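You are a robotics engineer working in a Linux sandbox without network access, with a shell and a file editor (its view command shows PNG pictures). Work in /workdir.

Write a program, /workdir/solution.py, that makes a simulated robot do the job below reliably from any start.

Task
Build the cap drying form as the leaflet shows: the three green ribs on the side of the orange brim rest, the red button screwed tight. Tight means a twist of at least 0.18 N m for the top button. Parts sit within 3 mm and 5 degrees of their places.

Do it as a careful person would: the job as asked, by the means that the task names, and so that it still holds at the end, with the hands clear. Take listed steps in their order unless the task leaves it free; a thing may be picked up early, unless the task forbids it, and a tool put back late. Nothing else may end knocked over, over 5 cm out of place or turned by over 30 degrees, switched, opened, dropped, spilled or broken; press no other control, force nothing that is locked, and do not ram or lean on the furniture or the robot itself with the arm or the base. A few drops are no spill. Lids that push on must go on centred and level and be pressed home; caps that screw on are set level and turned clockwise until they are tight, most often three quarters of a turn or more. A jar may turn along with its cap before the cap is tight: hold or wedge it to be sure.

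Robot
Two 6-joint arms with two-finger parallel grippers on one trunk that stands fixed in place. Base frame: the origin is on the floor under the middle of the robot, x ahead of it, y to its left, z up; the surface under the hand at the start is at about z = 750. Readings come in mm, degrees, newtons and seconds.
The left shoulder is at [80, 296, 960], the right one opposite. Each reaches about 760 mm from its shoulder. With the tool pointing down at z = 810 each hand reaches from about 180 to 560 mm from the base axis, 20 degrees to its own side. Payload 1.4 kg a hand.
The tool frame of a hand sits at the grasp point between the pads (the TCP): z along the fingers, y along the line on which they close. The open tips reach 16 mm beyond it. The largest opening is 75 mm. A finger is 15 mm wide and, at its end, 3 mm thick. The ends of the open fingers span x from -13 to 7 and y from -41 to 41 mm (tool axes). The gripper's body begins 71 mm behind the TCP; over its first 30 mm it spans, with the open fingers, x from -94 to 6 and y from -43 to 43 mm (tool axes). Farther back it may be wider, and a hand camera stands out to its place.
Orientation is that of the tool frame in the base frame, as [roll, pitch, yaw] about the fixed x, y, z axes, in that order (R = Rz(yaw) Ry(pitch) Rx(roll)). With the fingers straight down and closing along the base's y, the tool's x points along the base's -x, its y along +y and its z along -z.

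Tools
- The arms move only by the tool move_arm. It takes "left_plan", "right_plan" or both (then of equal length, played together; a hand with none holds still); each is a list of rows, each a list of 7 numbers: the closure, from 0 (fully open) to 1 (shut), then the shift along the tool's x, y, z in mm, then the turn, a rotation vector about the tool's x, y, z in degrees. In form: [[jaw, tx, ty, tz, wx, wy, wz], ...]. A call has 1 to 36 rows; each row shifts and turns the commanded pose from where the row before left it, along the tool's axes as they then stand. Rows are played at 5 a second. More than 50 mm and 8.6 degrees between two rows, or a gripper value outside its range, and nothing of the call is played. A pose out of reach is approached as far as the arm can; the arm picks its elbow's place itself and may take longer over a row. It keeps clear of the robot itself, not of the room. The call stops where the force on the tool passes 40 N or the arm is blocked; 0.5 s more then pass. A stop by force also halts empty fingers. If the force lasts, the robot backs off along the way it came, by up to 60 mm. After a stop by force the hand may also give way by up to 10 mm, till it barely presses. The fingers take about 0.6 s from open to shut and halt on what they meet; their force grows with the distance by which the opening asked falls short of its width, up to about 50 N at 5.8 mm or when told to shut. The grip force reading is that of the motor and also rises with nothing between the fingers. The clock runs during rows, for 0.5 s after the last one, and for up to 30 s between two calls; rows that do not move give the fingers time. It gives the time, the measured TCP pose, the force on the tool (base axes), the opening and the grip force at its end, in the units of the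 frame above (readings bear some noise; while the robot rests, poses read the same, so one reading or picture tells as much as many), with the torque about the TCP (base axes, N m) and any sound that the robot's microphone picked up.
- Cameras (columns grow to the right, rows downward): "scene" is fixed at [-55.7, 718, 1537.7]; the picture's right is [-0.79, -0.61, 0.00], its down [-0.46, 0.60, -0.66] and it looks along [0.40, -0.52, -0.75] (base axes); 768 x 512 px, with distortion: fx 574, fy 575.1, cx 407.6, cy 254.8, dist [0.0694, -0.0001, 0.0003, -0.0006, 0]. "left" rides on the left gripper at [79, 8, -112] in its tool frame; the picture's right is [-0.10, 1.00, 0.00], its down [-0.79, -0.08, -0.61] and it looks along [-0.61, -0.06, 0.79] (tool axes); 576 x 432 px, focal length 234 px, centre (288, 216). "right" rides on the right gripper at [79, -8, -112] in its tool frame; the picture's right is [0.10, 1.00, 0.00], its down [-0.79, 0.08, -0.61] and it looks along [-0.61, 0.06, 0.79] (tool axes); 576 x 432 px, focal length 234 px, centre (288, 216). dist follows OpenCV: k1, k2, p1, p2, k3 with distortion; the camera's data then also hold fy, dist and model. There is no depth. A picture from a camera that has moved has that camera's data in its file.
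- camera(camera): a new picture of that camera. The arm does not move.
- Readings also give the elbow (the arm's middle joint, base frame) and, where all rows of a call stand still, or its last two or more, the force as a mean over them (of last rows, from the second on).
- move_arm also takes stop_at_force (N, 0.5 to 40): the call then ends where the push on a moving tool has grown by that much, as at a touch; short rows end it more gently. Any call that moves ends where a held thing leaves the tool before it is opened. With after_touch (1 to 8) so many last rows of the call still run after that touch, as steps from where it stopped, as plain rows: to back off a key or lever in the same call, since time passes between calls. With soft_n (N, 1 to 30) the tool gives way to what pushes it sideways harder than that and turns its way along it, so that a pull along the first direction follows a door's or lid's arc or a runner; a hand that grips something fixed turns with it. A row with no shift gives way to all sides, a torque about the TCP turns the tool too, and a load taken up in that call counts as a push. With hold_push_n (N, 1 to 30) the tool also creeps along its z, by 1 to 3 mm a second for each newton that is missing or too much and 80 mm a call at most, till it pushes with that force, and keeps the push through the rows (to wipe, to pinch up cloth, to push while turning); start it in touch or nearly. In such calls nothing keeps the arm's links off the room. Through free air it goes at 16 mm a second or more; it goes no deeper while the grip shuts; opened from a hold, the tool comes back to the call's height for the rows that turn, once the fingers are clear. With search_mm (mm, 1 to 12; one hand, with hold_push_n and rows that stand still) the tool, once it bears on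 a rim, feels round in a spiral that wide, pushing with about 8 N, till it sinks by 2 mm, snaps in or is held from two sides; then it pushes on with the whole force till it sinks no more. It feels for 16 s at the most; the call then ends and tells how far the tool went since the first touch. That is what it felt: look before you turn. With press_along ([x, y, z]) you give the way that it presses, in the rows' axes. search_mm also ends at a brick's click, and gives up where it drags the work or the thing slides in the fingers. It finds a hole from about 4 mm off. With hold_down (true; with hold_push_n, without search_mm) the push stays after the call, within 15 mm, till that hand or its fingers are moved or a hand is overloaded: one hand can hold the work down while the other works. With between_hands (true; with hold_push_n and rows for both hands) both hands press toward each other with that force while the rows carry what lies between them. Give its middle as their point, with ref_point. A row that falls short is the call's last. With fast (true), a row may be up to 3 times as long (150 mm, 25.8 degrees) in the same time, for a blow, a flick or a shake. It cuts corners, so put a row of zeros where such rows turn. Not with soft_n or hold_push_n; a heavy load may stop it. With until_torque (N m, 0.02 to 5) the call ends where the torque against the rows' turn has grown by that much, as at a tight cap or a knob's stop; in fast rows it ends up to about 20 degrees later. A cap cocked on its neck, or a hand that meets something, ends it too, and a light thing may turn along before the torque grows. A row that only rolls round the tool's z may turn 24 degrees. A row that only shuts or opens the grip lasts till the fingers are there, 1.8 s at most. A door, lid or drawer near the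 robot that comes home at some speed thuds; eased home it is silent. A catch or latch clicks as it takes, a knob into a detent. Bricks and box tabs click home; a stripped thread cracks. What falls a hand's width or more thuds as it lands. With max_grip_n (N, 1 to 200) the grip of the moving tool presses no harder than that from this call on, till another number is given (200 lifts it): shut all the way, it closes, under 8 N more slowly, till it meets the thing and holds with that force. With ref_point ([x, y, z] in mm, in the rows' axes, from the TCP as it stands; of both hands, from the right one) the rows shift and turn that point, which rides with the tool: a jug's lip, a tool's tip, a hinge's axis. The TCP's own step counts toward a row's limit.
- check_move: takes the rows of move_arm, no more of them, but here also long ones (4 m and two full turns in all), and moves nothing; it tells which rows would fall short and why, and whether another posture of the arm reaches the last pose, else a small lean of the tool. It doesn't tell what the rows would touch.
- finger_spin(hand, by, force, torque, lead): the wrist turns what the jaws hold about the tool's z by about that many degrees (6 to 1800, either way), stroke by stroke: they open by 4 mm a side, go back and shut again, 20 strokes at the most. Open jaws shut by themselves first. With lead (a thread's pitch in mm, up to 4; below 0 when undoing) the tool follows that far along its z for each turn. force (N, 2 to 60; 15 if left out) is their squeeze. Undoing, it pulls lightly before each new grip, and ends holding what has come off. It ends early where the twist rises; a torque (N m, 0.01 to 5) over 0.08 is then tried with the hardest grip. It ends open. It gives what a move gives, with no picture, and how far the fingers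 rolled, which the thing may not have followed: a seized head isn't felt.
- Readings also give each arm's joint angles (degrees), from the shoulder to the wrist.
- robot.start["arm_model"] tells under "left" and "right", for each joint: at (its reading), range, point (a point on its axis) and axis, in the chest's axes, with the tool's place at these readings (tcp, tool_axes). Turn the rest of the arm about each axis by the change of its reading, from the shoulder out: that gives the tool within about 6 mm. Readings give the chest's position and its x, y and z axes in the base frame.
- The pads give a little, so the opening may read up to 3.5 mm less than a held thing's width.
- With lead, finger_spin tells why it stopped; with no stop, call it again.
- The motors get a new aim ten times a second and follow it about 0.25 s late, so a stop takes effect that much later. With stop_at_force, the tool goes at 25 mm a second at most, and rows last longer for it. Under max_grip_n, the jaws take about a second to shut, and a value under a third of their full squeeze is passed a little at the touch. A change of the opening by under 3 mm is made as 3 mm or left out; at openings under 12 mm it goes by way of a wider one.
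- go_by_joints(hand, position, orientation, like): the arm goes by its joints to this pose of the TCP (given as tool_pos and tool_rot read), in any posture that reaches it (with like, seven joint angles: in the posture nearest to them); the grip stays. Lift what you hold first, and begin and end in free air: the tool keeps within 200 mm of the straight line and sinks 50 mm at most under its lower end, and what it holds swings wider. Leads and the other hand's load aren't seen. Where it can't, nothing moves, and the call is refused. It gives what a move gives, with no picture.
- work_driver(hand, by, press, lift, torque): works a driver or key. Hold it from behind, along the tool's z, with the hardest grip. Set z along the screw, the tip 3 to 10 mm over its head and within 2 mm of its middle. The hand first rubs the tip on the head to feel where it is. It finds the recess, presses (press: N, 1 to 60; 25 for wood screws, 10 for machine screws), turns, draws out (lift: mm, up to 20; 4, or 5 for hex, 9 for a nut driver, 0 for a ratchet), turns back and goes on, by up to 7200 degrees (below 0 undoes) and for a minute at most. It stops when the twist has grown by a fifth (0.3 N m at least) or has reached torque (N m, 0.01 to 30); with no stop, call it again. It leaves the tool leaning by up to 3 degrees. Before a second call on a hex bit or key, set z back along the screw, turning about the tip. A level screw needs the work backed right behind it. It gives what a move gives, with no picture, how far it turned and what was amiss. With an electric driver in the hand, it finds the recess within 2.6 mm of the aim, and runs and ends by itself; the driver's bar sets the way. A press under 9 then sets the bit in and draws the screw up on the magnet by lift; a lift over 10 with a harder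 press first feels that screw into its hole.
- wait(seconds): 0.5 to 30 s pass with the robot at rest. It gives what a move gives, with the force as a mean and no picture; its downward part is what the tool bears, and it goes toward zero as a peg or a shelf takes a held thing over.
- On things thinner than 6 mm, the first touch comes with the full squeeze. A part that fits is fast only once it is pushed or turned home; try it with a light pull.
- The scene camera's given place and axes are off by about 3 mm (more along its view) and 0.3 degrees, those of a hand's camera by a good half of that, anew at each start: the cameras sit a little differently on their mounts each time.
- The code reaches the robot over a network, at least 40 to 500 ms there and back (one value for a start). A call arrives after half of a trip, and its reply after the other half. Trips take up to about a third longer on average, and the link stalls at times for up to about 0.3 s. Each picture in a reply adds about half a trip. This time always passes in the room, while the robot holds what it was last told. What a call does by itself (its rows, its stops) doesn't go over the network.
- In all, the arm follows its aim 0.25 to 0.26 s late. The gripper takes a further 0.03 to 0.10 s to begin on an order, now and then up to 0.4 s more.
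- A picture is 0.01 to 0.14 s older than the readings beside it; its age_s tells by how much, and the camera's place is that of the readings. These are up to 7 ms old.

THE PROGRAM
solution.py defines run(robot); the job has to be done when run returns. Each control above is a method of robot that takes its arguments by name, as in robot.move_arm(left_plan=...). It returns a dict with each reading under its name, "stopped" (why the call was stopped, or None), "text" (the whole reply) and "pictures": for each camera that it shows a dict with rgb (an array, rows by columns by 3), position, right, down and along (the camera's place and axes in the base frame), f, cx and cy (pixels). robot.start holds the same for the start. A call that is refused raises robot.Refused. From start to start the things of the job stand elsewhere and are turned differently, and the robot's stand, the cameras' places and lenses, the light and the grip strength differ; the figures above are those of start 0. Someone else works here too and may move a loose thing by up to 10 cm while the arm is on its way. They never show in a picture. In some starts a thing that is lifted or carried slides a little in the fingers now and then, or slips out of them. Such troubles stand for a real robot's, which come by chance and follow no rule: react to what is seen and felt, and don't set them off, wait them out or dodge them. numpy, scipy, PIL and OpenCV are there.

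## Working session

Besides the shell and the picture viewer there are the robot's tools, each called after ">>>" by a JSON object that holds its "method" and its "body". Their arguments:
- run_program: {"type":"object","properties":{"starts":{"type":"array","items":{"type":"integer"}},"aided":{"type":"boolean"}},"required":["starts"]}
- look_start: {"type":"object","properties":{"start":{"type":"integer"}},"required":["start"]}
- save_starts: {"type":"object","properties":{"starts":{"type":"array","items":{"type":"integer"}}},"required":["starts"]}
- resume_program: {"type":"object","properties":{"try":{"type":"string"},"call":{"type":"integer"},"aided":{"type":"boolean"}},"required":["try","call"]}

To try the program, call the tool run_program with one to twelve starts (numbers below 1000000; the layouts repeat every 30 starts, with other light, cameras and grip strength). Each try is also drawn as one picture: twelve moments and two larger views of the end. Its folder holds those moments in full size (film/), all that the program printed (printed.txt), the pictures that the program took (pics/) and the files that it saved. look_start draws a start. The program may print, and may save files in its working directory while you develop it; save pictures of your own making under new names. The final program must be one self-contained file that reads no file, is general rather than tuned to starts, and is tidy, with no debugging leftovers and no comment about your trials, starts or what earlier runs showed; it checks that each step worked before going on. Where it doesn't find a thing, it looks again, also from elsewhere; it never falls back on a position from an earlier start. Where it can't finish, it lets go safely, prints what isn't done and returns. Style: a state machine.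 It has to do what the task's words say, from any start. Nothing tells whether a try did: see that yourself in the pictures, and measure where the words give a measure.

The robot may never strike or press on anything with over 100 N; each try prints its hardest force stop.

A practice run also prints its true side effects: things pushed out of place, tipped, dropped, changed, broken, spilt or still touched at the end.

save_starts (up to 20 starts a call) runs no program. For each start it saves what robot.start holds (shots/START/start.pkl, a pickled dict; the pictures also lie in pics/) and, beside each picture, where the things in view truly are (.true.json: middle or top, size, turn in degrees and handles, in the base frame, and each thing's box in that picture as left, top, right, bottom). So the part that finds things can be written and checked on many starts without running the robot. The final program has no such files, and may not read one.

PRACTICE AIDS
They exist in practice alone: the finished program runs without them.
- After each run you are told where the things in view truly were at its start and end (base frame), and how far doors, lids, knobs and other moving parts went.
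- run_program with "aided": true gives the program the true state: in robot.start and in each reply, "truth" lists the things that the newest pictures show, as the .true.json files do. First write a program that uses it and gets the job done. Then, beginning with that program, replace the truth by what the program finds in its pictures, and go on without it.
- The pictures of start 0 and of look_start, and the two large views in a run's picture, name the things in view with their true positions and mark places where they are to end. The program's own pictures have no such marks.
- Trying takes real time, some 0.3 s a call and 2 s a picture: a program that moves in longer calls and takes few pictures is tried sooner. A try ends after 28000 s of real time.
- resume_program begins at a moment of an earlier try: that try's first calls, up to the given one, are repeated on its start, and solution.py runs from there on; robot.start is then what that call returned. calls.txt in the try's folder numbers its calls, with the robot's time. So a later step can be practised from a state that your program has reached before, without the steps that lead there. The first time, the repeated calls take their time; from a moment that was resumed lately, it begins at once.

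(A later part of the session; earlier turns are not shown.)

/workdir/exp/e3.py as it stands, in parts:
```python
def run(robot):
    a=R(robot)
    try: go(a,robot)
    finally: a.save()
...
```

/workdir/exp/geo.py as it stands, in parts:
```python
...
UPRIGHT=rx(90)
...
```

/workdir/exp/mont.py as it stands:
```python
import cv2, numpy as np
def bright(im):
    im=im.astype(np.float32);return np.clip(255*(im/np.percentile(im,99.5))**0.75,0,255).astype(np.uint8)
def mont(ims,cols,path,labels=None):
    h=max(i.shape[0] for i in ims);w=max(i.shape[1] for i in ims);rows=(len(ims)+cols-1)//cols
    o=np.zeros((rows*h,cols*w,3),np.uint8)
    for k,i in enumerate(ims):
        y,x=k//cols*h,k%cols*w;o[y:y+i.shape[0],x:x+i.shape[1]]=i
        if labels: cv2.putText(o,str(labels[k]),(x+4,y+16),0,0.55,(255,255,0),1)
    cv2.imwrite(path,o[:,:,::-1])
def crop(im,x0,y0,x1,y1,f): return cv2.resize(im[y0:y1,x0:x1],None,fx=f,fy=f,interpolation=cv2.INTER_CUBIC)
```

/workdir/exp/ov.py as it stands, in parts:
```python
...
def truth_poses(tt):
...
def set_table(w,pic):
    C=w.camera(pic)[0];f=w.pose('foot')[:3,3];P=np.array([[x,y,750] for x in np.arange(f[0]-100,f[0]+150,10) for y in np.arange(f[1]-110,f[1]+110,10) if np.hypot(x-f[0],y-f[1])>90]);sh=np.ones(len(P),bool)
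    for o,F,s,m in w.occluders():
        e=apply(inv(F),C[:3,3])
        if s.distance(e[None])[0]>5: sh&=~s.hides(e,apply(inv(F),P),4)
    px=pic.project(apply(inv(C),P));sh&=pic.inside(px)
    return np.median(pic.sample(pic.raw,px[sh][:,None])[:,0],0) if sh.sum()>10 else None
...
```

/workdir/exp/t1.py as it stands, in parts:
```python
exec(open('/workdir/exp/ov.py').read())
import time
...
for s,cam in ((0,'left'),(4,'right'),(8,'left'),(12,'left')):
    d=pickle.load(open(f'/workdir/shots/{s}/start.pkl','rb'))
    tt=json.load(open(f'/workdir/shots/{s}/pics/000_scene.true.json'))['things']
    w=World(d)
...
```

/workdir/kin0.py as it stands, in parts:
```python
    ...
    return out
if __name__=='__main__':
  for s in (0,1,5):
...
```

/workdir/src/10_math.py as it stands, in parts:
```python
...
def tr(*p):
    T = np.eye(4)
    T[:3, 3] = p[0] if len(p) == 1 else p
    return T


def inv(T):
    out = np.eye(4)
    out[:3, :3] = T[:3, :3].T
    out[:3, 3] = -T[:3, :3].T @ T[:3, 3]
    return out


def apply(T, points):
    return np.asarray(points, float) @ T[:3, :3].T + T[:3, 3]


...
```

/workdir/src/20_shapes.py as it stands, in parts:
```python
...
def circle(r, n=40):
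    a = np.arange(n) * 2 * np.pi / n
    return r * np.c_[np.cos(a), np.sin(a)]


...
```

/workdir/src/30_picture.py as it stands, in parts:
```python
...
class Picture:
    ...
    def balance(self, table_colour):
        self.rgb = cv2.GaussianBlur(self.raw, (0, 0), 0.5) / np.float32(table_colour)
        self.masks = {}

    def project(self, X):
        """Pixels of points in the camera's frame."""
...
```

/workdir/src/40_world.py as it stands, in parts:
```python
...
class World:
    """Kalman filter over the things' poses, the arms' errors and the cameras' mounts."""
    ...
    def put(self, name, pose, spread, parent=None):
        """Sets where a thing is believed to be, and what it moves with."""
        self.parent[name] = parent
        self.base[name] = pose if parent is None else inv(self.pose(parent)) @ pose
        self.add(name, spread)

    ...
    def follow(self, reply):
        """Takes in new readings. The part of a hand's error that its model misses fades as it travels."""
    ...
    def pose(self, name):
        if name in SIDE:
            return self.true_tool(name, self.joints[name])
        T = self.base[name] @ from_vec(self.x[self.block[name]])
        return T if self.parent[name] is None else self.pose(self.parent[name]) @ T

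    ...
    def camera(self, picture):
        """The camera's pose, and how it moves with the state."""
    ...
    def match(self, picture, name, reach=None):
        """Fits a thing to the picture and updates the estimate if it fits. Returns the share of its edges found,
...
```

View /workdir/start0/pics/000_scene.png

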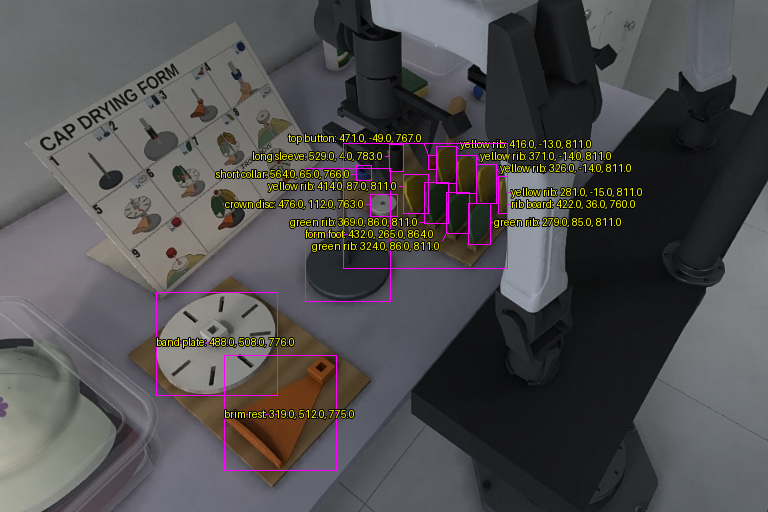

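```bash
cd /workdir; cat exp/e2.py exp/e3.py; python3 -c "
import pickle
for r in ('005_start1','006_start4','008_start1','008_start4'):
    d=pickle.load(open(f'runs/{r}/log.pkl','rb'));print(r,len(d['log']),[(i,p['cam'],p['tag']) for i,p in enumerate(d['pics'])])
import json
print(json.load(open('shots/0/pics/000_scene.true.json')))
"
```

```text
def run(robot):
    a=R(robot);L='left';Rr='right'
    tt=robot.start['truth']
    def c(n,i=0): return np.array(find(tt,n,i)['centre'])
    def az(h,p): return np.degrees(np.arctan2(p[1]-300*SIDE[h],p[0]-60))
    def show(tag):
        r=a.r;print(tag,r['left_tool_pos'],r['left_tool_rot'],r.get('left_mean force'),r['left_torque'],r['left_gripper_width'],r['left_finger_force'])
    def tru():
        a.pic('scene');f=find(a.truth,'form foot');print('   ',f['centre'],f['yaw'],f['tilt'])
    a.sync(L)
    p=c('form foot');p[2]=915;azi=find(tt,'form foot')['yaw']
    azi=az(L,p)+(azi-az(L,p)+45)%90-45;print(azi)
    T=tool(p,azi,40)
    a.line(L,tr(0,0,60)@T@tr(60,0,-50));a.line(L,T@tr(30,0,-30));a.pic(L,'pre');a.line(L,T);a.pic(L,'at');a.grip(L,0,3);show('at')
    a.grip(L,1,4);show('grip');a.pic(L,'grip');tru()
    for i in range(6):
        a.line(L,tr(0,0,8)@a.cmd[L]);a.grip(L,1,3);show('lift');tru()
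    a.line(L,tr(-110,0,0)@a.cmd[L],step=10);a.grip(L,1,3);show('moved');tru()
    c0=a.cmd[L][:3,3].copy()
    a.line(L,tool(c0,azi+45,40),turn=4);a.grip(L,1,3);show('turned');tru()
    a.line(L,tr(0,0,-48)@a.cmd[L],step=5);a.grip(L,1,3);show('down');tru()
    a.line(L,tool(a.cmd[L][:3,3],azi+80,40),turn=4);a.grip(L,1,3);show('slid');tru()
    a.grip(L,0,3);a.line(L,a.cmd[L]@tr(40,0,-50));tru()
    a.save()
def run(robot):
    a=R(robot)
    try: go(a,robot)
    finally: a.save()
def go(a,robot):
    L='left';Rr='right'
    tt=robot.start['truth']
    def c(n,i=0): return np.array(find(tt,n,i)['centre'])
    def az(h,p): return np.degrees(np.arctan2(p[1]-300*SIDE[h],p[0]-60))
    def fine(h,T,n=2):
        qd=ik(h,T);d=np.array([.3,.8,.7,.6,.4,.5])
        for i in range(n):
            e=qd-ik(h,a.T(h));qc=ik(h,a.cmd[h])
            qc=np.where(abs(e)>0.15,qd+d*np.sign(e),qc);a.play(h,[fk(h,qc)]*2)
    a.sync(L);a.sync(Rr)
    a.line(L,tool([330,330,1040],0,30))
    a.line(L,tool([430,420,960],15,30))
    q0=ik(L,a.cmd[L]);q=q0.copy()
    for s in [-2]+[0.25]*14+[-0.25]*14:
        q=q+s;a.play(L,[fk(L,q)])
    a.play(L,[fk(L,q)]*10)
    rng=np.random.default_rng(0)
    amp=np.array([.5,1.3,-1.2,1.0,.8,.8])*1.3
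    for i in range(8):
        q=q0+rng.normal(0,.5,6);n=8
        a.play(L,[fk(L,q)]+[fk(L,q+amp*(1-k//2/(n/2))*(-1)**(k//2)) for k in range(n)]+[fk(L,q)])
    for i in range(8):
        q=q0+rng.normal(0,.5,6);n=10
        a.play(L,[fk(L,q)]+[fk(L,q+amp*(1-k/n)*(-1)**k) for k in range(n)]+[fk(L,q)])
    a.log.append(None)
    # observer
    OBS=tool([330,140,960],-75,45)
    a.line(L,tool([330,300,1040],-20,30));a.line(L,OBS)
    h=Rr
    def show(tag,ps):
        for p,azm,t in ps:
            a.line(h,tool(p,azm,t));a.pic(L,tag);a.pic(h,tag)
    # rib
    p=c('green rib',0)+[0,12,35]
    a.line(h,tool(p+[0,0,100],90,0));a.pic(h,'ribpre');a.grip(h,0.55)
    T=tool(p,90,0);a.line(h,T,step=20);fine(h,T);a.pic(h,'ribat');a.grip(h,1,3,max_grip_n=25);a.pic(h,'ribgrip');a.pic('scene','ribgrip');print('rib',a.r['right_gripper_width'])
    a.line(h,tool(p+[0,0,130],90,0),step=15);a.pic(h,'ribup');a.pic('scene','ribup')
    show('rib',[([300,-10,990],40,10),([330,20,1000],15,20),([330,20,1040],15,40),([320,30,1000],60,20)])
    a.line(h,tool(p+[0,0,130],90,0));a.line(h,tool(p+[0,0,25],90,0));fine(h,tool(p+[0,0,25],90,0));a.pic(h,'ribback');a.line(h,T,step=5);a.grip(h,0.5,3)
    a.line(h,tool(p+[0,0,130],90,0));a.grip(h,0)
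    show('gripper',[([330,20,900],15,10),([300,20,900],50,10),([300,0,900],-30,10)])
    a.line(h,tool([330,-100,980],15,20))
    for n,dz in (('long sleeve',15),('short collar',5),('top button',5)):
        p=c(n)+[0,0,dz];T=tool(p,az(h,p),25)
        a.line(h,tr(0,0,170)@T);a.line(h,tr(0,0,50)@T);a.pic(h,n+'pre');a.line(h,T,step=15);fine(h,T);a.pic(h,n+'at');a.grip(h,1,3);a.pic(h,n+'grip');print(n,a.r['right_gripper_width'])
        a.line(h,tr(0,0,190)@T)
        show(n,[([345,40,1010],45,25),([345,40,1040],60,70)])
        a.line(h,tr(0,0,190)@T);a.line(h,tr(0,0,3)@T);a.grip(h,0,3);a.line(h,tr(0,0,170)@T)
005_start1 32 [(0, 'left', 'hub'), (1, 'left', 'hub2'), (2, 'scene', 'hub2'), (3, 'left', 'brim side'), (4, 'left', 'brim lip'), (5, 'scene', 'brim lip'), (6, 'left', 'plate'), (7, 'scene', 'plate'), (8, 'left', 'slot'), (9, 'left', 'post'), (10, 'scene', 'post'), (11, 'left', 'post2'), (12, 'scene', 'post2'), (13, 'left', 'post3'), (14, 'scene', 'post3'), (15, 'right', 'long sleeve'), (16, 'right', 'short collar'), (17, 'right', 'top button'), (18, 'right', 'crown disc'), (19, 'right', 'rib'), (20, 'right', 'rib2'), (21, 'scene', 'rib2'), (22, 'right', 'rib3'), (23, 'scene', 'rib3'), (24, 'right', 'rib4'), (25, 'scene', 'rib4'), (26, 'right', 'rib5'), (27, 'scene', 'rib5'), (28, 'right', 'shut'), (29, 'scene', 'shut')]
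006_start4 27 [(0, 'left', 'pre'), (1, 'left', 'at'), (2, 'left', 'grip'), (3, 'scene', ''), (4, 'scene', ''), (5, 'scene', ''), (6, 'scene', ''), (7, 'scene', ''), (8, 'scene', ''), (9, 'scene', ''), (10, 'scene', ''), (11, 'scene', ''), (12, 'scene', ''), (13, 'scene', ''), (14, 'scene', '')]
008_start1 113 [(0, 'right', 'ribpre'), (1, 'right', 'ribat'), (2, 'right', 'ribgrip'), (3, 'scene', 'ribgrip'), (4, 'right', 'ribup'), (5, 'scene', 'ribup'), (6, 'left', 'rib'), (7, 'right', 'rib'), (8, 'left', 'rib'), (9, 'right', 'rib'), (10, 'left', 'rib'), (11, 'right', 'rib'), (12, 'left', 'rib'), (13, 'right', 'rib'), (14, 'right', 'ribback'), (15, 'left', 'gripper'), (16, 'right', 'gripper'), (17, 'left', 'gripper'), (18, 'right', 'gripper'), (19, 'left', 'gripper'), (20, 'right', 'gripper'), (21, 'right', 'long sleevepre'), (22, 'right', 'long sleeveat'), (23, 'right', 'long sleevegrip'), (24, 'left', 'long sleeve'), (25, 'right', 'long sleeve'), (26, 'left', 'long sleeve'), (27, 'right', 'long sleeve'), (28, 'right', 'short collarpre'), (29, 'right', 'short collarat'), (30, 'right', 'short collargrip'), (31, 'left', 'short collar'), (32, 'right', 'short collar'), (33, 'left', 'short collar'), (34, 'right', 'short collar'), (35, 'right', 'top buttonpre'), (36, 'right', 'top buttonat'), (37, 'right', 'top buttongrip'), (38, 'left', 'top button'), (39, 'right', 'top button'), (40, 'left', 'top button'), (41, 'right', 'top button')]
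008_start4 90 [(0, 'right', 'ribpre'), (1, 'right', 'ribat'), (2, 'right', 'ribgrip'), (3, 'scene', 'ribgrip'), (4, 'right', 'ribup'), (5, 'scene', 'ribup'), (6, 'left', 'rib'), (7, 'right', 'rib'), (8, 'left', 'rib'), (9, 'right', 'rib'), (10, 'left', 'rib'), (11, 'right', 'rib'), (12, 'left', 'rib'), (13, 'right', 'rib'), (14, 'right', 'ribback'), (15, 'left', 'gripper'), (16, 'right', 'gripper'), (17, 'left', 'gripper'), (18, 'right', 'gripper'), (19, 'left', 'gripper'), (20, 'right', 'gripper'), (21, 'right', 'long sleevepre'), (22, 'right', 'long sleeveat'), (23, 'right', 'long sleevegrip'), (24, 'left', 'long sleeve'), (25, 'right', 'long sleeve'), (26, 'left', 'long sleeve'), (27, 'right', 'long sleeve'), (28, 'right', 'short collarpre')]
{'time_s': 0.0, 'things': [{'name': 'form foot', 'centre': [432.0, 265.0, 864.0], 'size': [150.0, 150.0, 227.0], 'yaw': 105.0, 'tilt': 0, 'foot_top_z': [750.0, 977.0], 'box': [305, 168, 390, 301]}, {'name': 'long sleeve', 'centre': [529.0, 4.0, 783.0], 'size': [28.0, 27.0, 50.0], 'yaw': -164.0, 'tilt': 0, 'foot_top_z': [758.0, 808.0], 'box': [389, 144, 403, 171]}, {'name': 'brim rest', 'centre': [319.0, 512.0, 775.0], 'size': [112.0, 153.0, 34.0], 'yaw': 179.0, 'tilt': 0, 'foot_top_z': [758.0, 792.0], 'box': [224, 355, 336, 470]}, {'name': 'short collar', 'centre': [564.0, 65.0, 766.0], 'size': [32.0, 30.0, 16.0], 'yaw': -89.0, 'tilt': 0, 'foot_top_z': [758.0, 774.0], 'box': [356, 165, 371, 180]}, {'name': 'band plate', 'centre': [488.0, 508.0, 776.0], 'size': [178.0, 178.0, 36.0], 'yaw': -91.0, 'tilt': 0, 'foot_top_z': [758.0, 794.0], 'box': [156, 292, 277, 395]}, {'name': 'crown disc', 'centre': [476.0, 112.0, 763.0], 'size': [52.0, 51.0, 10.0], 'yaw': -1.0, 'tilt': 0, 'foot_top_z': [758.0, 768.0], 'box': [370, 194, 397, 216]},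 {'name': 'green rib', 'centre': [279.0, 85.0, 811.0], 'size': [71.0, 6.0, 104.0], 'yaw': -89.0, 'tilt': 0, 'foot_top_z': [759.0, 863.0], 'box': [468, 203, 490, 244]}, {'name': 'green rib', 'centre': [324.0, 86.0, 811.0], 'size': [71.0, 6.0, 104.0], 'yaw': -89.0, 'tilt': 0, 'foot_top_z': [759.0, 863.0], 'box': [446, 192, 469, 233]}, {'name': 'green rib', 'centre': [369.0, 86.0, 811.0], 'size': [71.0, 6.0, 104.0], 'yaw': -89.0, 'tilt': 0, 'foot_top_z': [759.0, 863.0], 'box': [424, 182, 448, 223]}, {'name': 'yellow rib', 'centre': [414.0, 87.0, 811.0], 'size': [71.0, 6.0, 104.0], 'yaw': -89.0, 'tilt': 0, 'foot_top_z': [759.0, 863.0], 'box': [403, 174, 428, 213]}, {'name': 'yellow rib', 'centre': [281.0, -15.0, 811.0], 'size': [71.0, 6.0, 104.0], 'yaw': -89.0, 'tilt': 0, 'foot_top_z': [759.0, 863.0], 'box': [498, 176, 507, 213]}, {'name': 'yellow rib', 'centre': [326.0, -14.0, 811.0], 'size': [71.0, 6.0, 104.0], 'yaw': -89.0, 'tilt': 0, 'foot_top_z': [759.0, 863.0], 'box': [476, 164, 496, 203]}, {'name': 'yellow rib', 'centre': [371.0, -14.0, 811.0], 'size': [71.0, 6.0, 104.0], 'yaw': -89.0, 'tilt': 0, 'foot_top_z': [759.0, 863.0], 'box': [456, 155, 476, 193]}, {'name': 'yellow rib', 'centre': [416.0, -13.0, 811.0], 'size': [71.0, 6.0, 104.0], 'yaw': -89.0, 'tilt': 0, 'foot_top_z': [759.0, 863.0], 'box': [436, 146, 456, 183]}, {'name': 'top button', 'centre': [471.0, -49.0, 767.0], 'size': [28.0, 28.0, 18.0], 'yaw': 110.0, 'tilt': 0, 'foot_top_z': [758.0, 776.0], 'box': [428, 155, 437, 169]}, {'name': 'rib board', 'centre': [422.0, 36.0, 760.0], 'size': [200.0, 325.0, 21.0], 'yaw': -89.0, 'tilt': 0, 'foot_top_z': [750.0, 771.0], 'box': [343, 143, 507, 268]}]}
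```

```bash
cd /workdir; cat > /tmp/a.py <<'E'
import sys;sys.path.insert(0,'exp')
from mont import *;import pickle
d=pickle.load(open('runs/005_start1/log.pkl','rb'))
ims=[bright(d['pics'][i]['pic']['rgb']) for i in (0,1,3,4,6,8,9,11,13,19,20,22)]
mont(ims,3,'v/a.png',labels=(0,1,3,4,6,8,9,11,13,19,20,22))
im=cv2.imread('start0/pics/000_scene.png')[:,:,::-1]
d=pickle.load(open('shots/0/start.pkl','rb'));im=d['pictures']['scene']['rgb']
H=cv2.getPerspectiveTransform(np.float32([[25,143],[237,22],[335,190],[163,297]]),np.float32([[0,0],[1000,0],[1000,800],[0,800]]))
cv2.imwrite('v/b.png',bright(cv2.warpPerspective(im,H,(1000,800),flags=cv2.INTER_CUBIC))[:,:,::-1])
E
python3 /tmp/a.py
```

```text
(no output)
```

View /workdir/v/a.png

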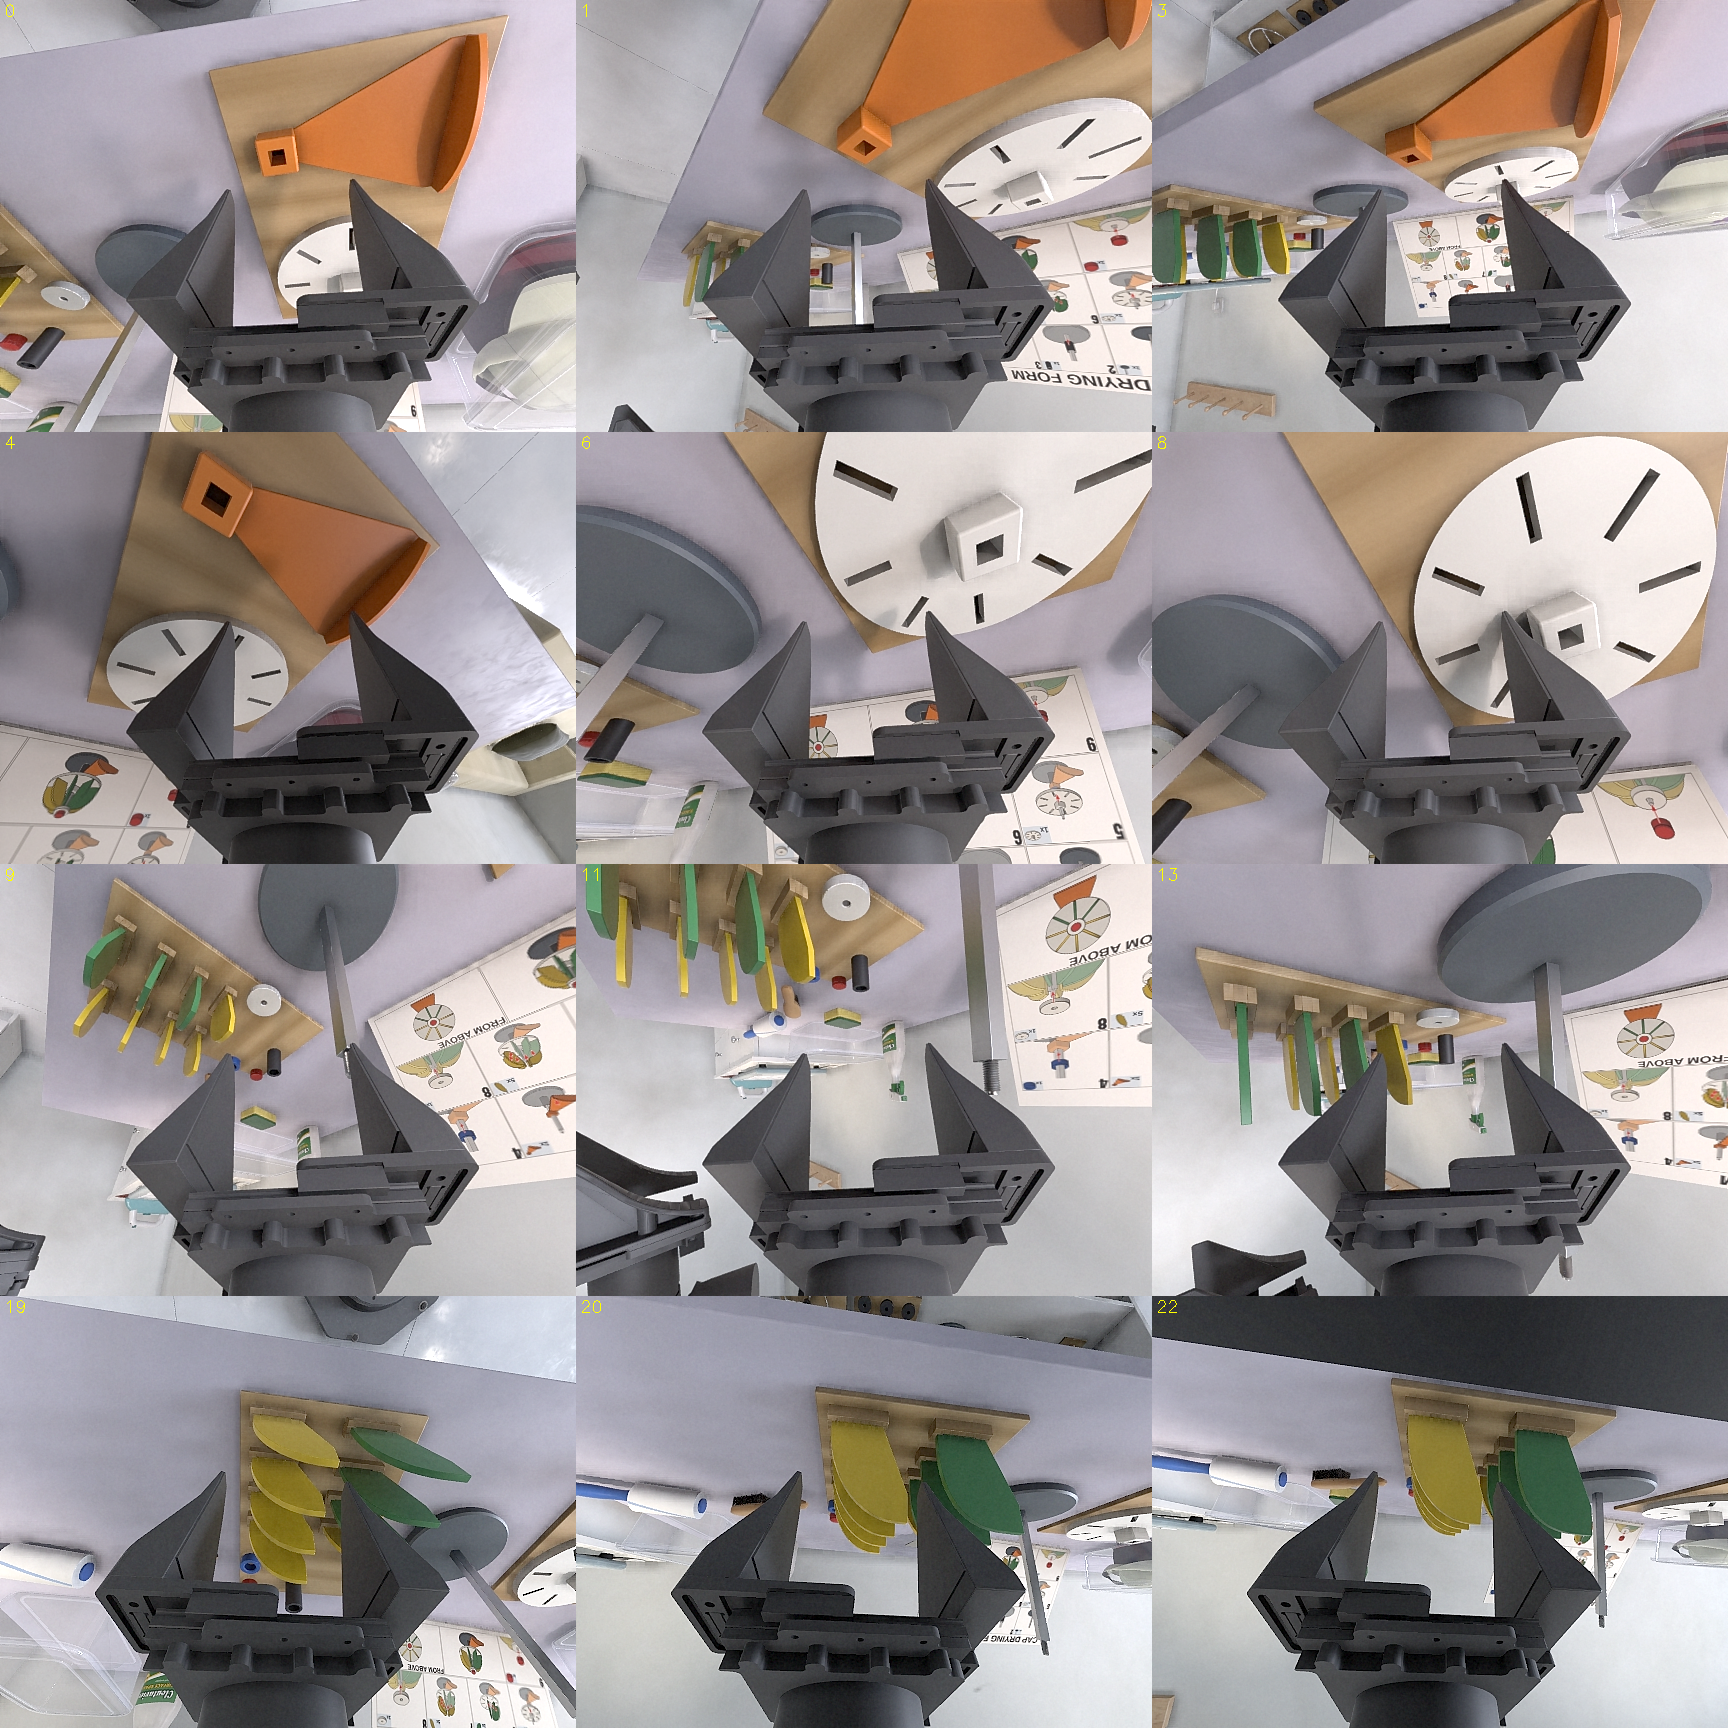

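View /workdir/v/b.png

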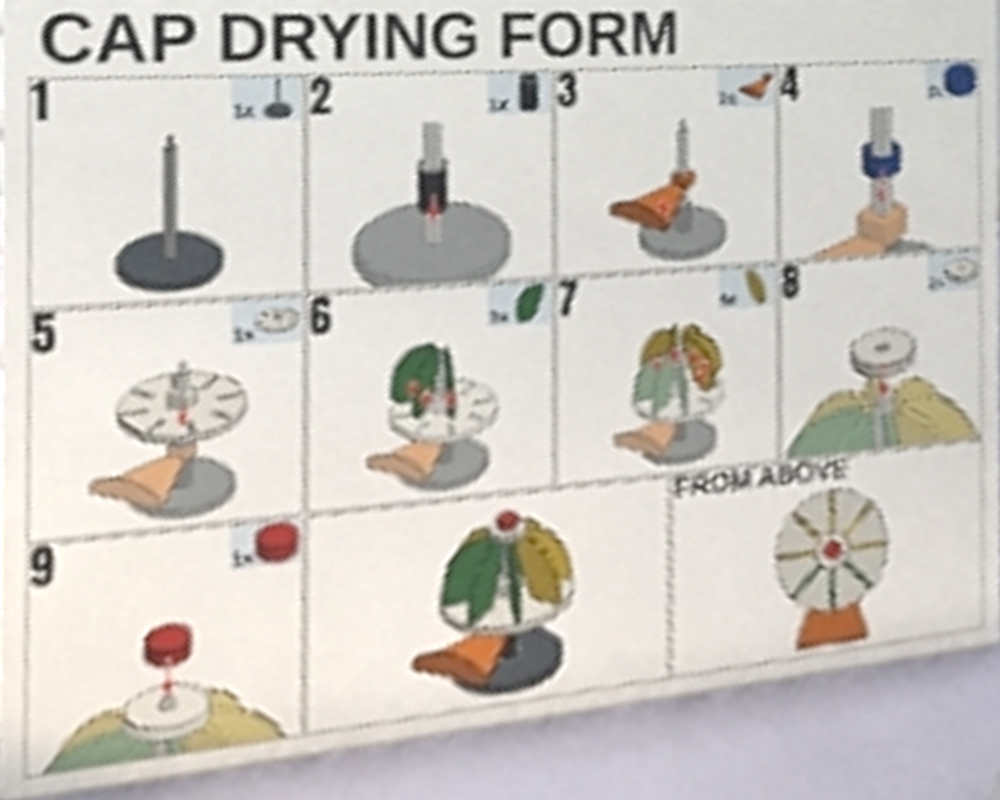

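```bash
cd /workdir; cat > /tmp/a.py <<'E'
import sys;sys.path.insert(0,'exp')
from mont import *;import pickle
d=pickle.load(open('runs/008_start1/log.pkl','rb'))
e=pickle.load(open('runs/008_start4/log.pkl','rb'))
ims=[bright(d['pics'][i]['pic']['rgb']) for i in (6,8,10,12,15,17,19,24,33)]
mont(ims,3,'v/a.png',labels=(6,8,10,12,15,17,19,24,33))
E
python3 /tmp/a.py
```

```text
(no output)
```

View /workdir/v/a.png

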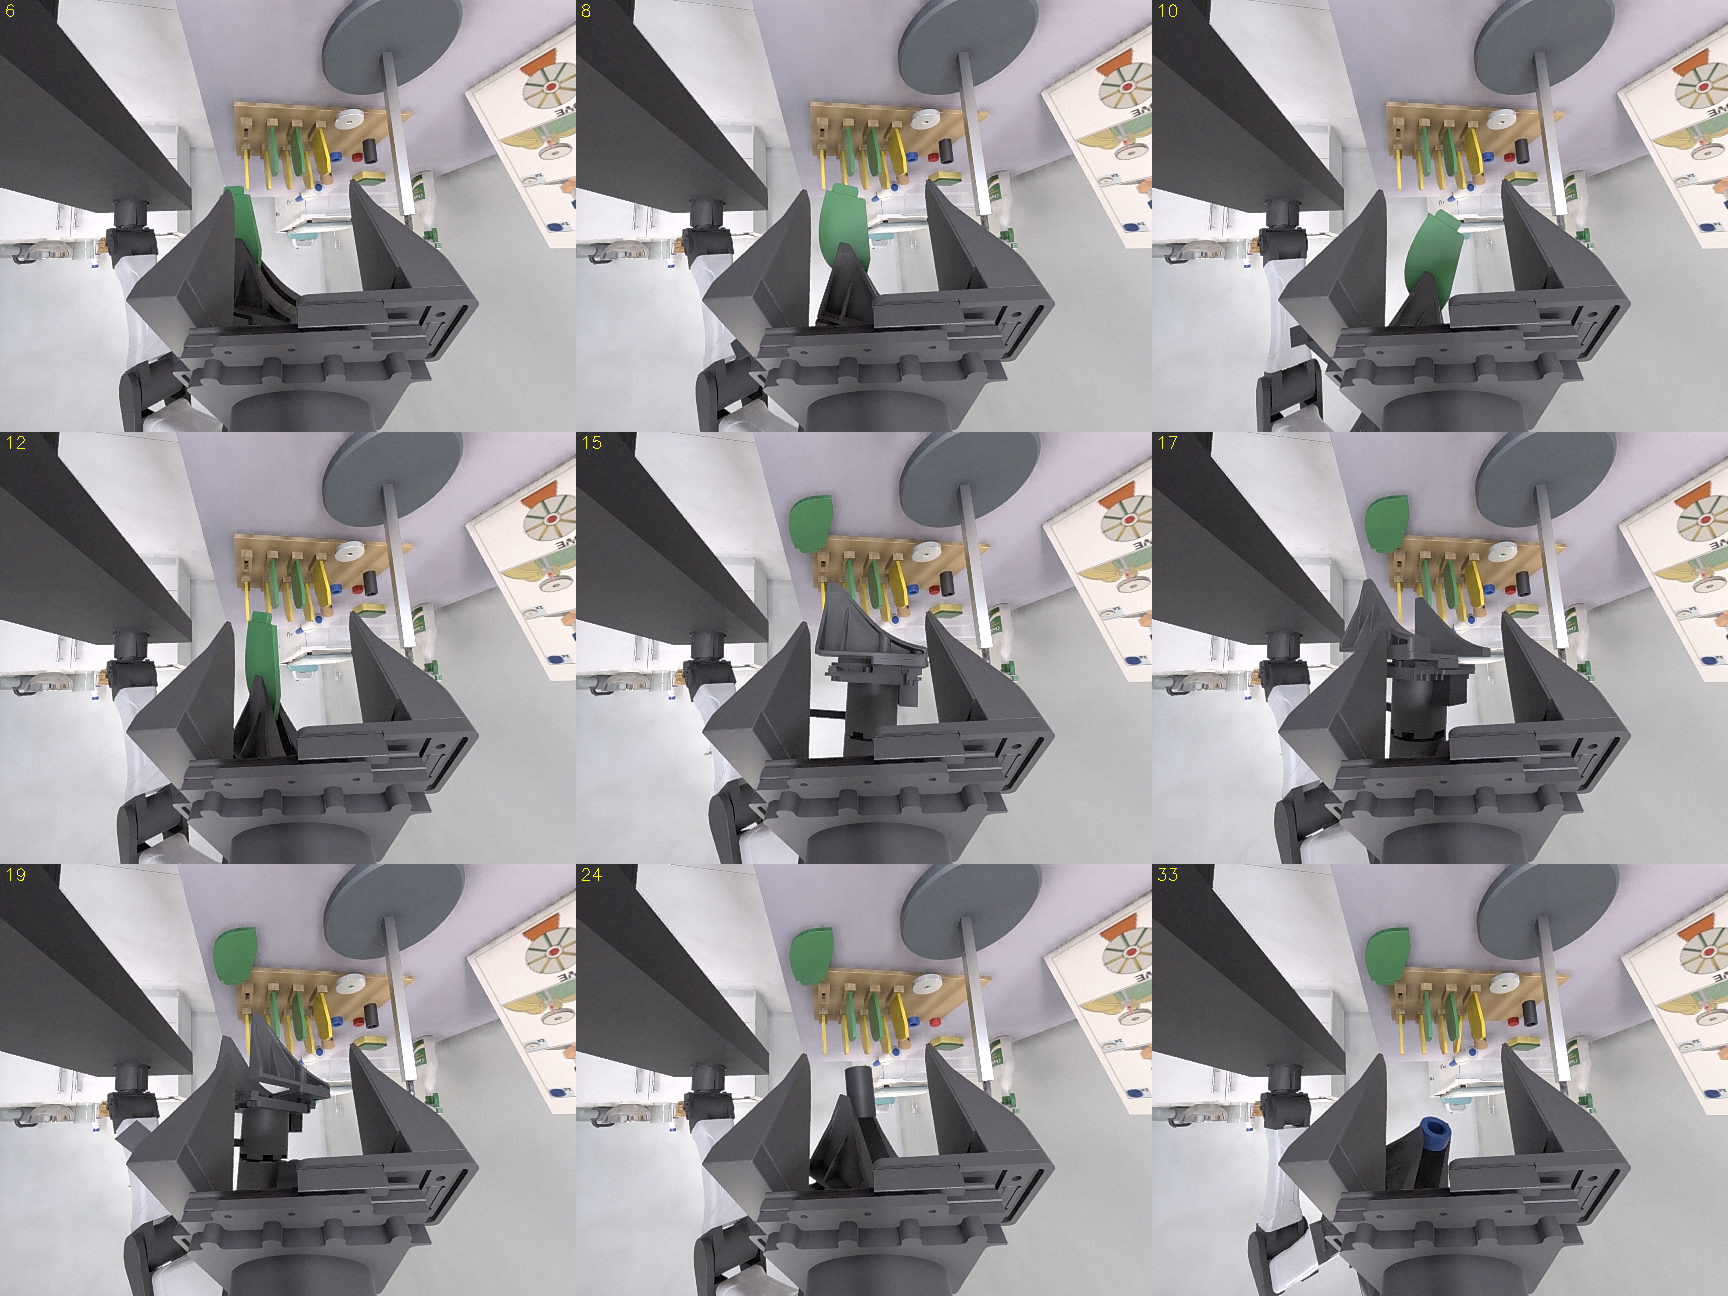

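```bash
cd /workdir; cat > exp/rect.py <<'E'
exec(open('/workdir/exp/ov.py').read())
def setup(run,i,spread=[.4,.4,.2,.2,.2,.4],order=('rib board','plate board','plate','foot','brim')):
    d=pickle.load(open(f'/workdir/runs/{run}/log.pkl','rb'));s=int(run.split('start')[1])
    st=pickle.load(open(f'/workdir/shots/{s}/start.pkl','rb'));tt=json.load(open(f'/workdir/shots/{s}/pics/000_scene.true.json'))['things']
    p=d['pics'][i];w=World(st);w.follow(p['r'])
    for n,T in truth_poses(tt).items(): w.put(n,T,spread)
    pic=Picture(p['cam'],p['pic']);c=set_table(w,pic);pic.balance(c if c is not None else np.median(pic.raw,(0,1)))
    sc={n:w.match(pic,n) for n in sorted(w.parent,key=lambda n:order.index(n) if n in order else 9)}
    print(i,{k:round(v,2) for k,v in sc.items() if v is not None},w.x[w.block[p['cam']+' drift']])
    return w,pic
def rect(w,pic,T,x0,x1,y0,y1,f=6):
    xs,ys=np.meshgrid(np.arange(x0,x1,1/f),np.arange(y1,y0,-1/f));P=np.stack([xs,ys,0*xs],-1)
    px=np.float32(pic.project(apply(inv(w.camera(pic)[0])@T,P)))
    im=cv2.remap(bright(pic.raw),px,None,cv2.INTER_CUBIC)
    for x in range(int(np.ceil(x0/10))*10,x1,10):
        for y in range(int(np.ceil(y0/10))*10,y1,10): cv2.circle(im,(int((x-x0)*f),int((y1-y)*f)),1,(255,0,255),-1)
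        cv2.putText(im,str(x),(int((x-x0)*f)-8,12),0,.4,(0,255,255))
    for y in range(int(np.ceil(y0/10))*10,y1,10): cv2.putText(im,str(y),(0,int((y1-y)*f)+4),0,.4,(0,255,255))
    return im
if __name__=='__main__':
    ims=[]
    for i in (20,22,24,26):
        w,pic=setup('005_start1',i)
        print({n:w.pose(n)[:3,3] for n in w.parent if n[:2] in('gr','ye')})
        n=min([n for n in w.parent if n[:2]=='ye'],key=lambda n:w.pose(n)[0,3])
        ims.append(rect(w,pic,w.pose(n)@UPRIGHT@tr(0,0,3),0,100,-20,110))
    mont(ims,4,'/workdir/v/a.png')
E
python3 exp/rect.py
```

```text
20 {'rib board': 0.85, 'plate': 0.41, 'foot': 0.52, 'green 0': 0.53, 'green 1': 0.67, 'green 2': 0.76, 'yellow 4': 0.52, 'yellow 5': 0.38, 'yellow 6': 0.45, 'yellow 7': 0.39} [ 3.76 -2.48  3.88  0.16  2.2  -1.13]
{'green 0': array([317.79, -69.43, 771.  ]), 'green 1': array([362.87, -69.29, 770.99]), 'green 2': array([408.  , -69.36, 771.02]), 'yellow 3': array([453. , -69.5, 771. ]), 'yellow 4': array([ 317.72, -169.34,  770.96]), 'yellow 5': array([ 363. , -169.5,  771. ]), 'yellow 6': array([ 408.  , -169.67,  771.03]), 'yellow 7': array([ 453. , -169.5,  771. ])}
22 {'rib board': 0.92, 'plate': 0.3, 'foot': 0.44, 'green 0': 0.5, 'green 1': 0.58, 'green 2': 0.39, 'yellow 4': 0.38, 'yellow 5': 0.54, 'yellow 6': 0.46, 'yellow 7': 0.45} [ 7.78 -8.98  5.51 -1.58 -0.16 -2.84]
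{'green 0': array([317.57, -69.41, 770.86]), 'green 1': array([363.03, -68.97, 771.12]), 'green 2': array([408. , -69.5, 771. ]), 'yellow 3': array([453. , -69.5, 771. ]), 'yellow 4': array([ 318. , -169.5,  771. ]), 'yellow 5': array([ 362.99, -169.64,  770.98]), 'yellow 6': array([ 407.99, -169.73,  770.99]), 'yellow 7': array([ 453.  , -169.59,  771.  ])}
24 {'rib board': 0.93, 'plate': 0.43, 'foot': 0.6, 'sleeve': 0.88, 'green 0': 0.42, 'green 1': 0.48, 'green 2': 0.47, 'yellow 3': 0.17, 'yellow 4': 0.52, 'yellow 5': 0.52, 'yellow 6': 0.77, 'yellow 7': 0.92} [ 1.16 -7.04  4.87  1.19  2.09 -1.71]
{'green 0': array([317.85, -69.3 , 770.98]), 'green 1': array([362.99, -69.68, 771.07]), 'green 2': array([407.98, -69.44, 771.02]), 'yellow 3': array([453. , -69.5, 771. ]), 'yellow 4': array([ 317.76, -169.47,  770.93]), 'yellow 5': array([ 363.01, -168.99,  770.94]), 'yellow 6': array([ 408.  , -169.25,  770.98]), 'yellow 7': array([ 452.97, -170.04,  771.06])}
26 {'rib board': 0.86, 'plate': 0.0, 'foot': 0.7, 'brim': 0.37, 'sleeve': 0.91, 'disc': 0.63, 'green 0': 0.28, 'green 1': 0.75, 'green 2': 0.45, 'yellow 3': 0.38, 'yellow 4': 0.73, 'yellow 5': 0.96, 'yellow 6': 0.64, 'yellow 7': 0.55} [ 2.66 -2.4  -1.37 -1.69  1.2   0.07]
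{'green 0': array([318. , -69.5, 771. ]), 'green 1': array([362.88, -69.61, 770.97]), 'green 2': array([408.45, -69.81, 770.98]), 'yellow 3': array([453. , -69.5, 771. ]), 'yellow 4': array([ 317.6 , -169.34,  771.05]), 'yellow 5': array([ 363.12, -169.29,  771.03]), 'yellow 6': array([ 408.24, -169.21,  771.04]), 'yellow 7': array([ 452.68, -169.41,  770.94])}
```

View /workdir/v/a.png

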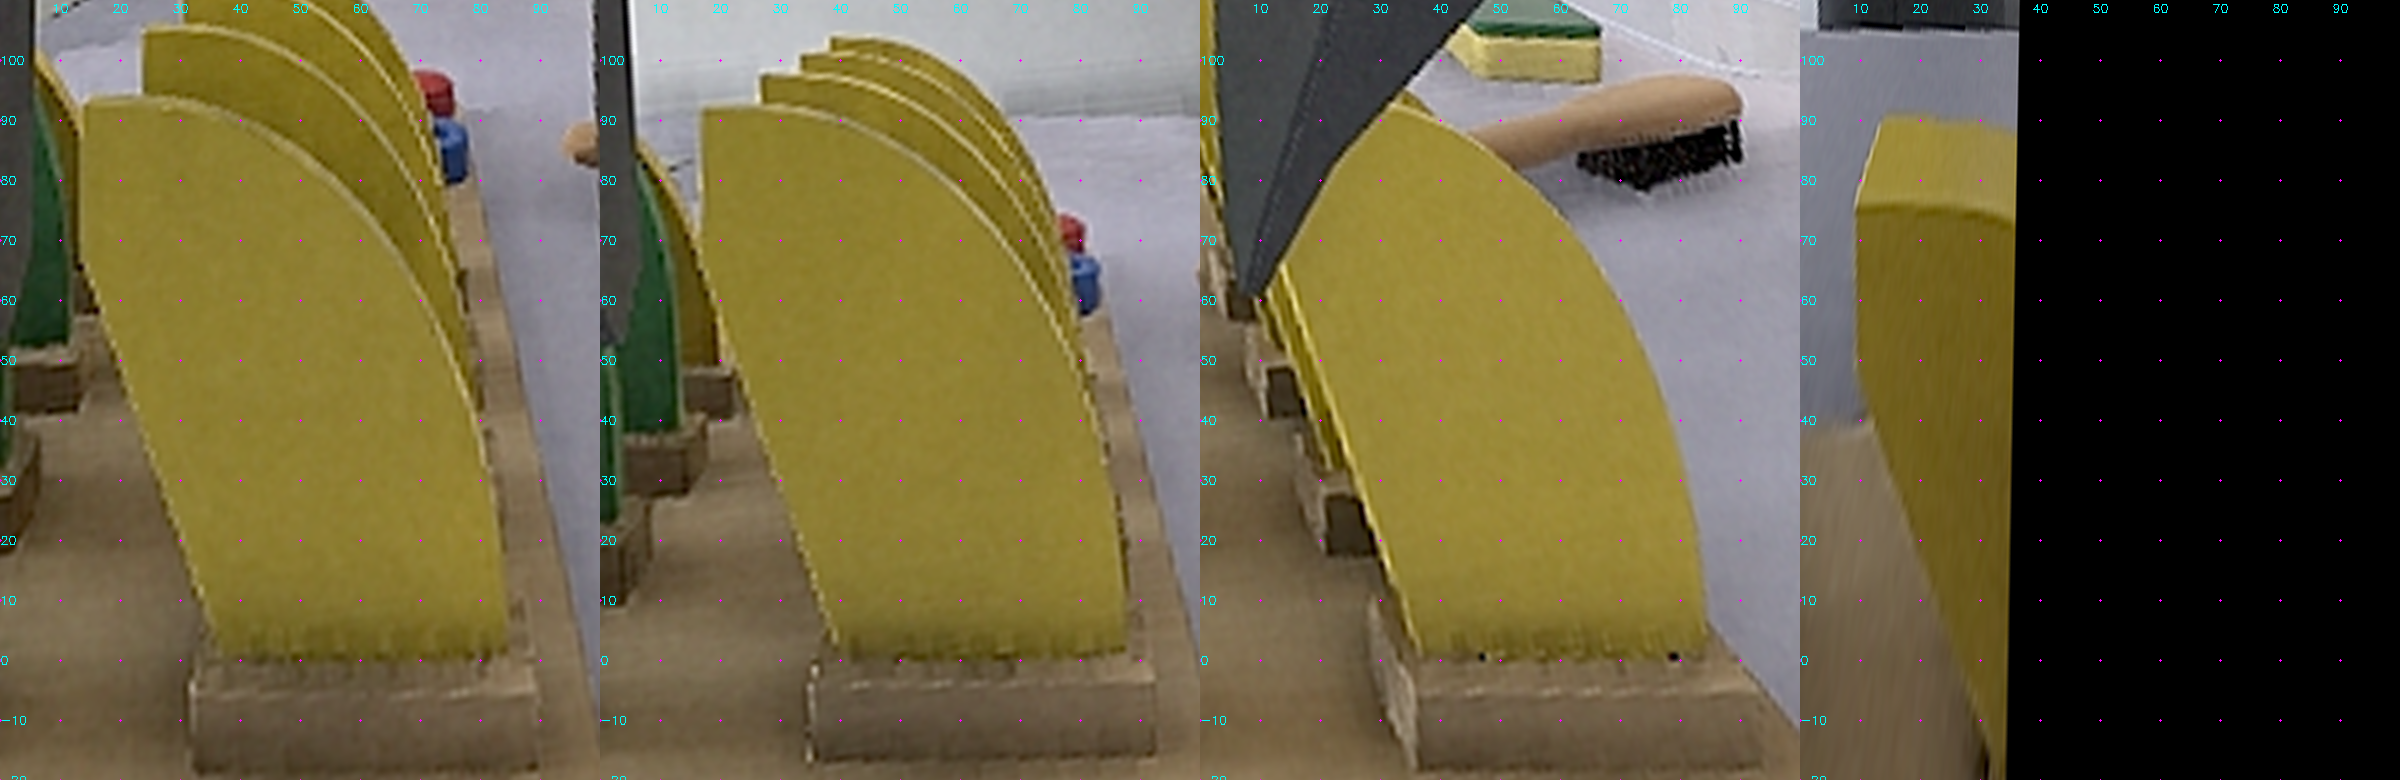

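```bash
cd /workdir; cat > /tmp/a.py <<'E'
__name__='x';exec(open('/workdir/exp/rect.py').read())
ims=[]
w,pic=setup('005_start1',0,order=('plate board','rib board','plate','foot','brim'))
ims.append(rect(w,pic,w.pose('brim')@tr(0,0,6),-25,150,-65,65,4))
ims.append(crop(bright(pic.raw),230,20,510,210,2.5))
w,pic=setup('005_start1',3,order=('plate board','rib board','plate','foot','brim'))
ims.append(crop(bright(pic.raw),220,0,500,190,2.5))
w,pic=setup('005_start1',4,order=('plate board','rib board','plate','foot','brim'))
ims.append(crop(bright(pic.raw),170,10,450,220,2.5))
d=pickle.load(open('runs/005_start1/log.pkl','rb'))
ims.append(crop(bright(d['pics'][1]['pic']['rgb']),240,90,380,190,5))
ims.append(crop(bright(d['pics'][6]['pic']['rgb']),340,50,480,160,5))
ims.append(crop(bright(d['pics'][11]['pic']['rgb']),370,170,460,240,7))
ims.append(crop(bright(d['pics'][13]['pic']['rgb']),280,0,570,170,2.4))
ims.append(crop(bright(d['pics'][1]['pic']['rgb']),350,80,576,230,3))
mont(ims,3,'v/a.png')
E
python3 /tmp/a.py
```

```text
0 {'rib board': 0.9, 'plate': 0.63, 'foot': 0.96, 'brim': 0.59, 'sleeve': 0.89, 'disc': 0.8, 'yellow 3': 0.85, 'button': 0.81} [-1.58  2.04 -0.97  0.26  1.2   1.07]
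3 {'rib board': 0.86, 'plate': 0.6, 'foot': 0.92, 'brim': 0.6, 'sleeve': 0.9, 'disc': 0.78, 'green 0': 0.66, 'green 1': 0.62, 'green 2': 0.65, 'yellow 3': 0.75, 'yellow 5': 0.91, 'yellow 6': 0.1, 'yellow 7': 0.51, 'button': 0.84} [1.32 0.09 3.76 1.01 1.09 1.31]
4 {'plate': 0.78, 'foot': 0.17, 'brim': 0.45} [-0.27 -2.56 -1.29 -0.11  1.32  1.52]
```

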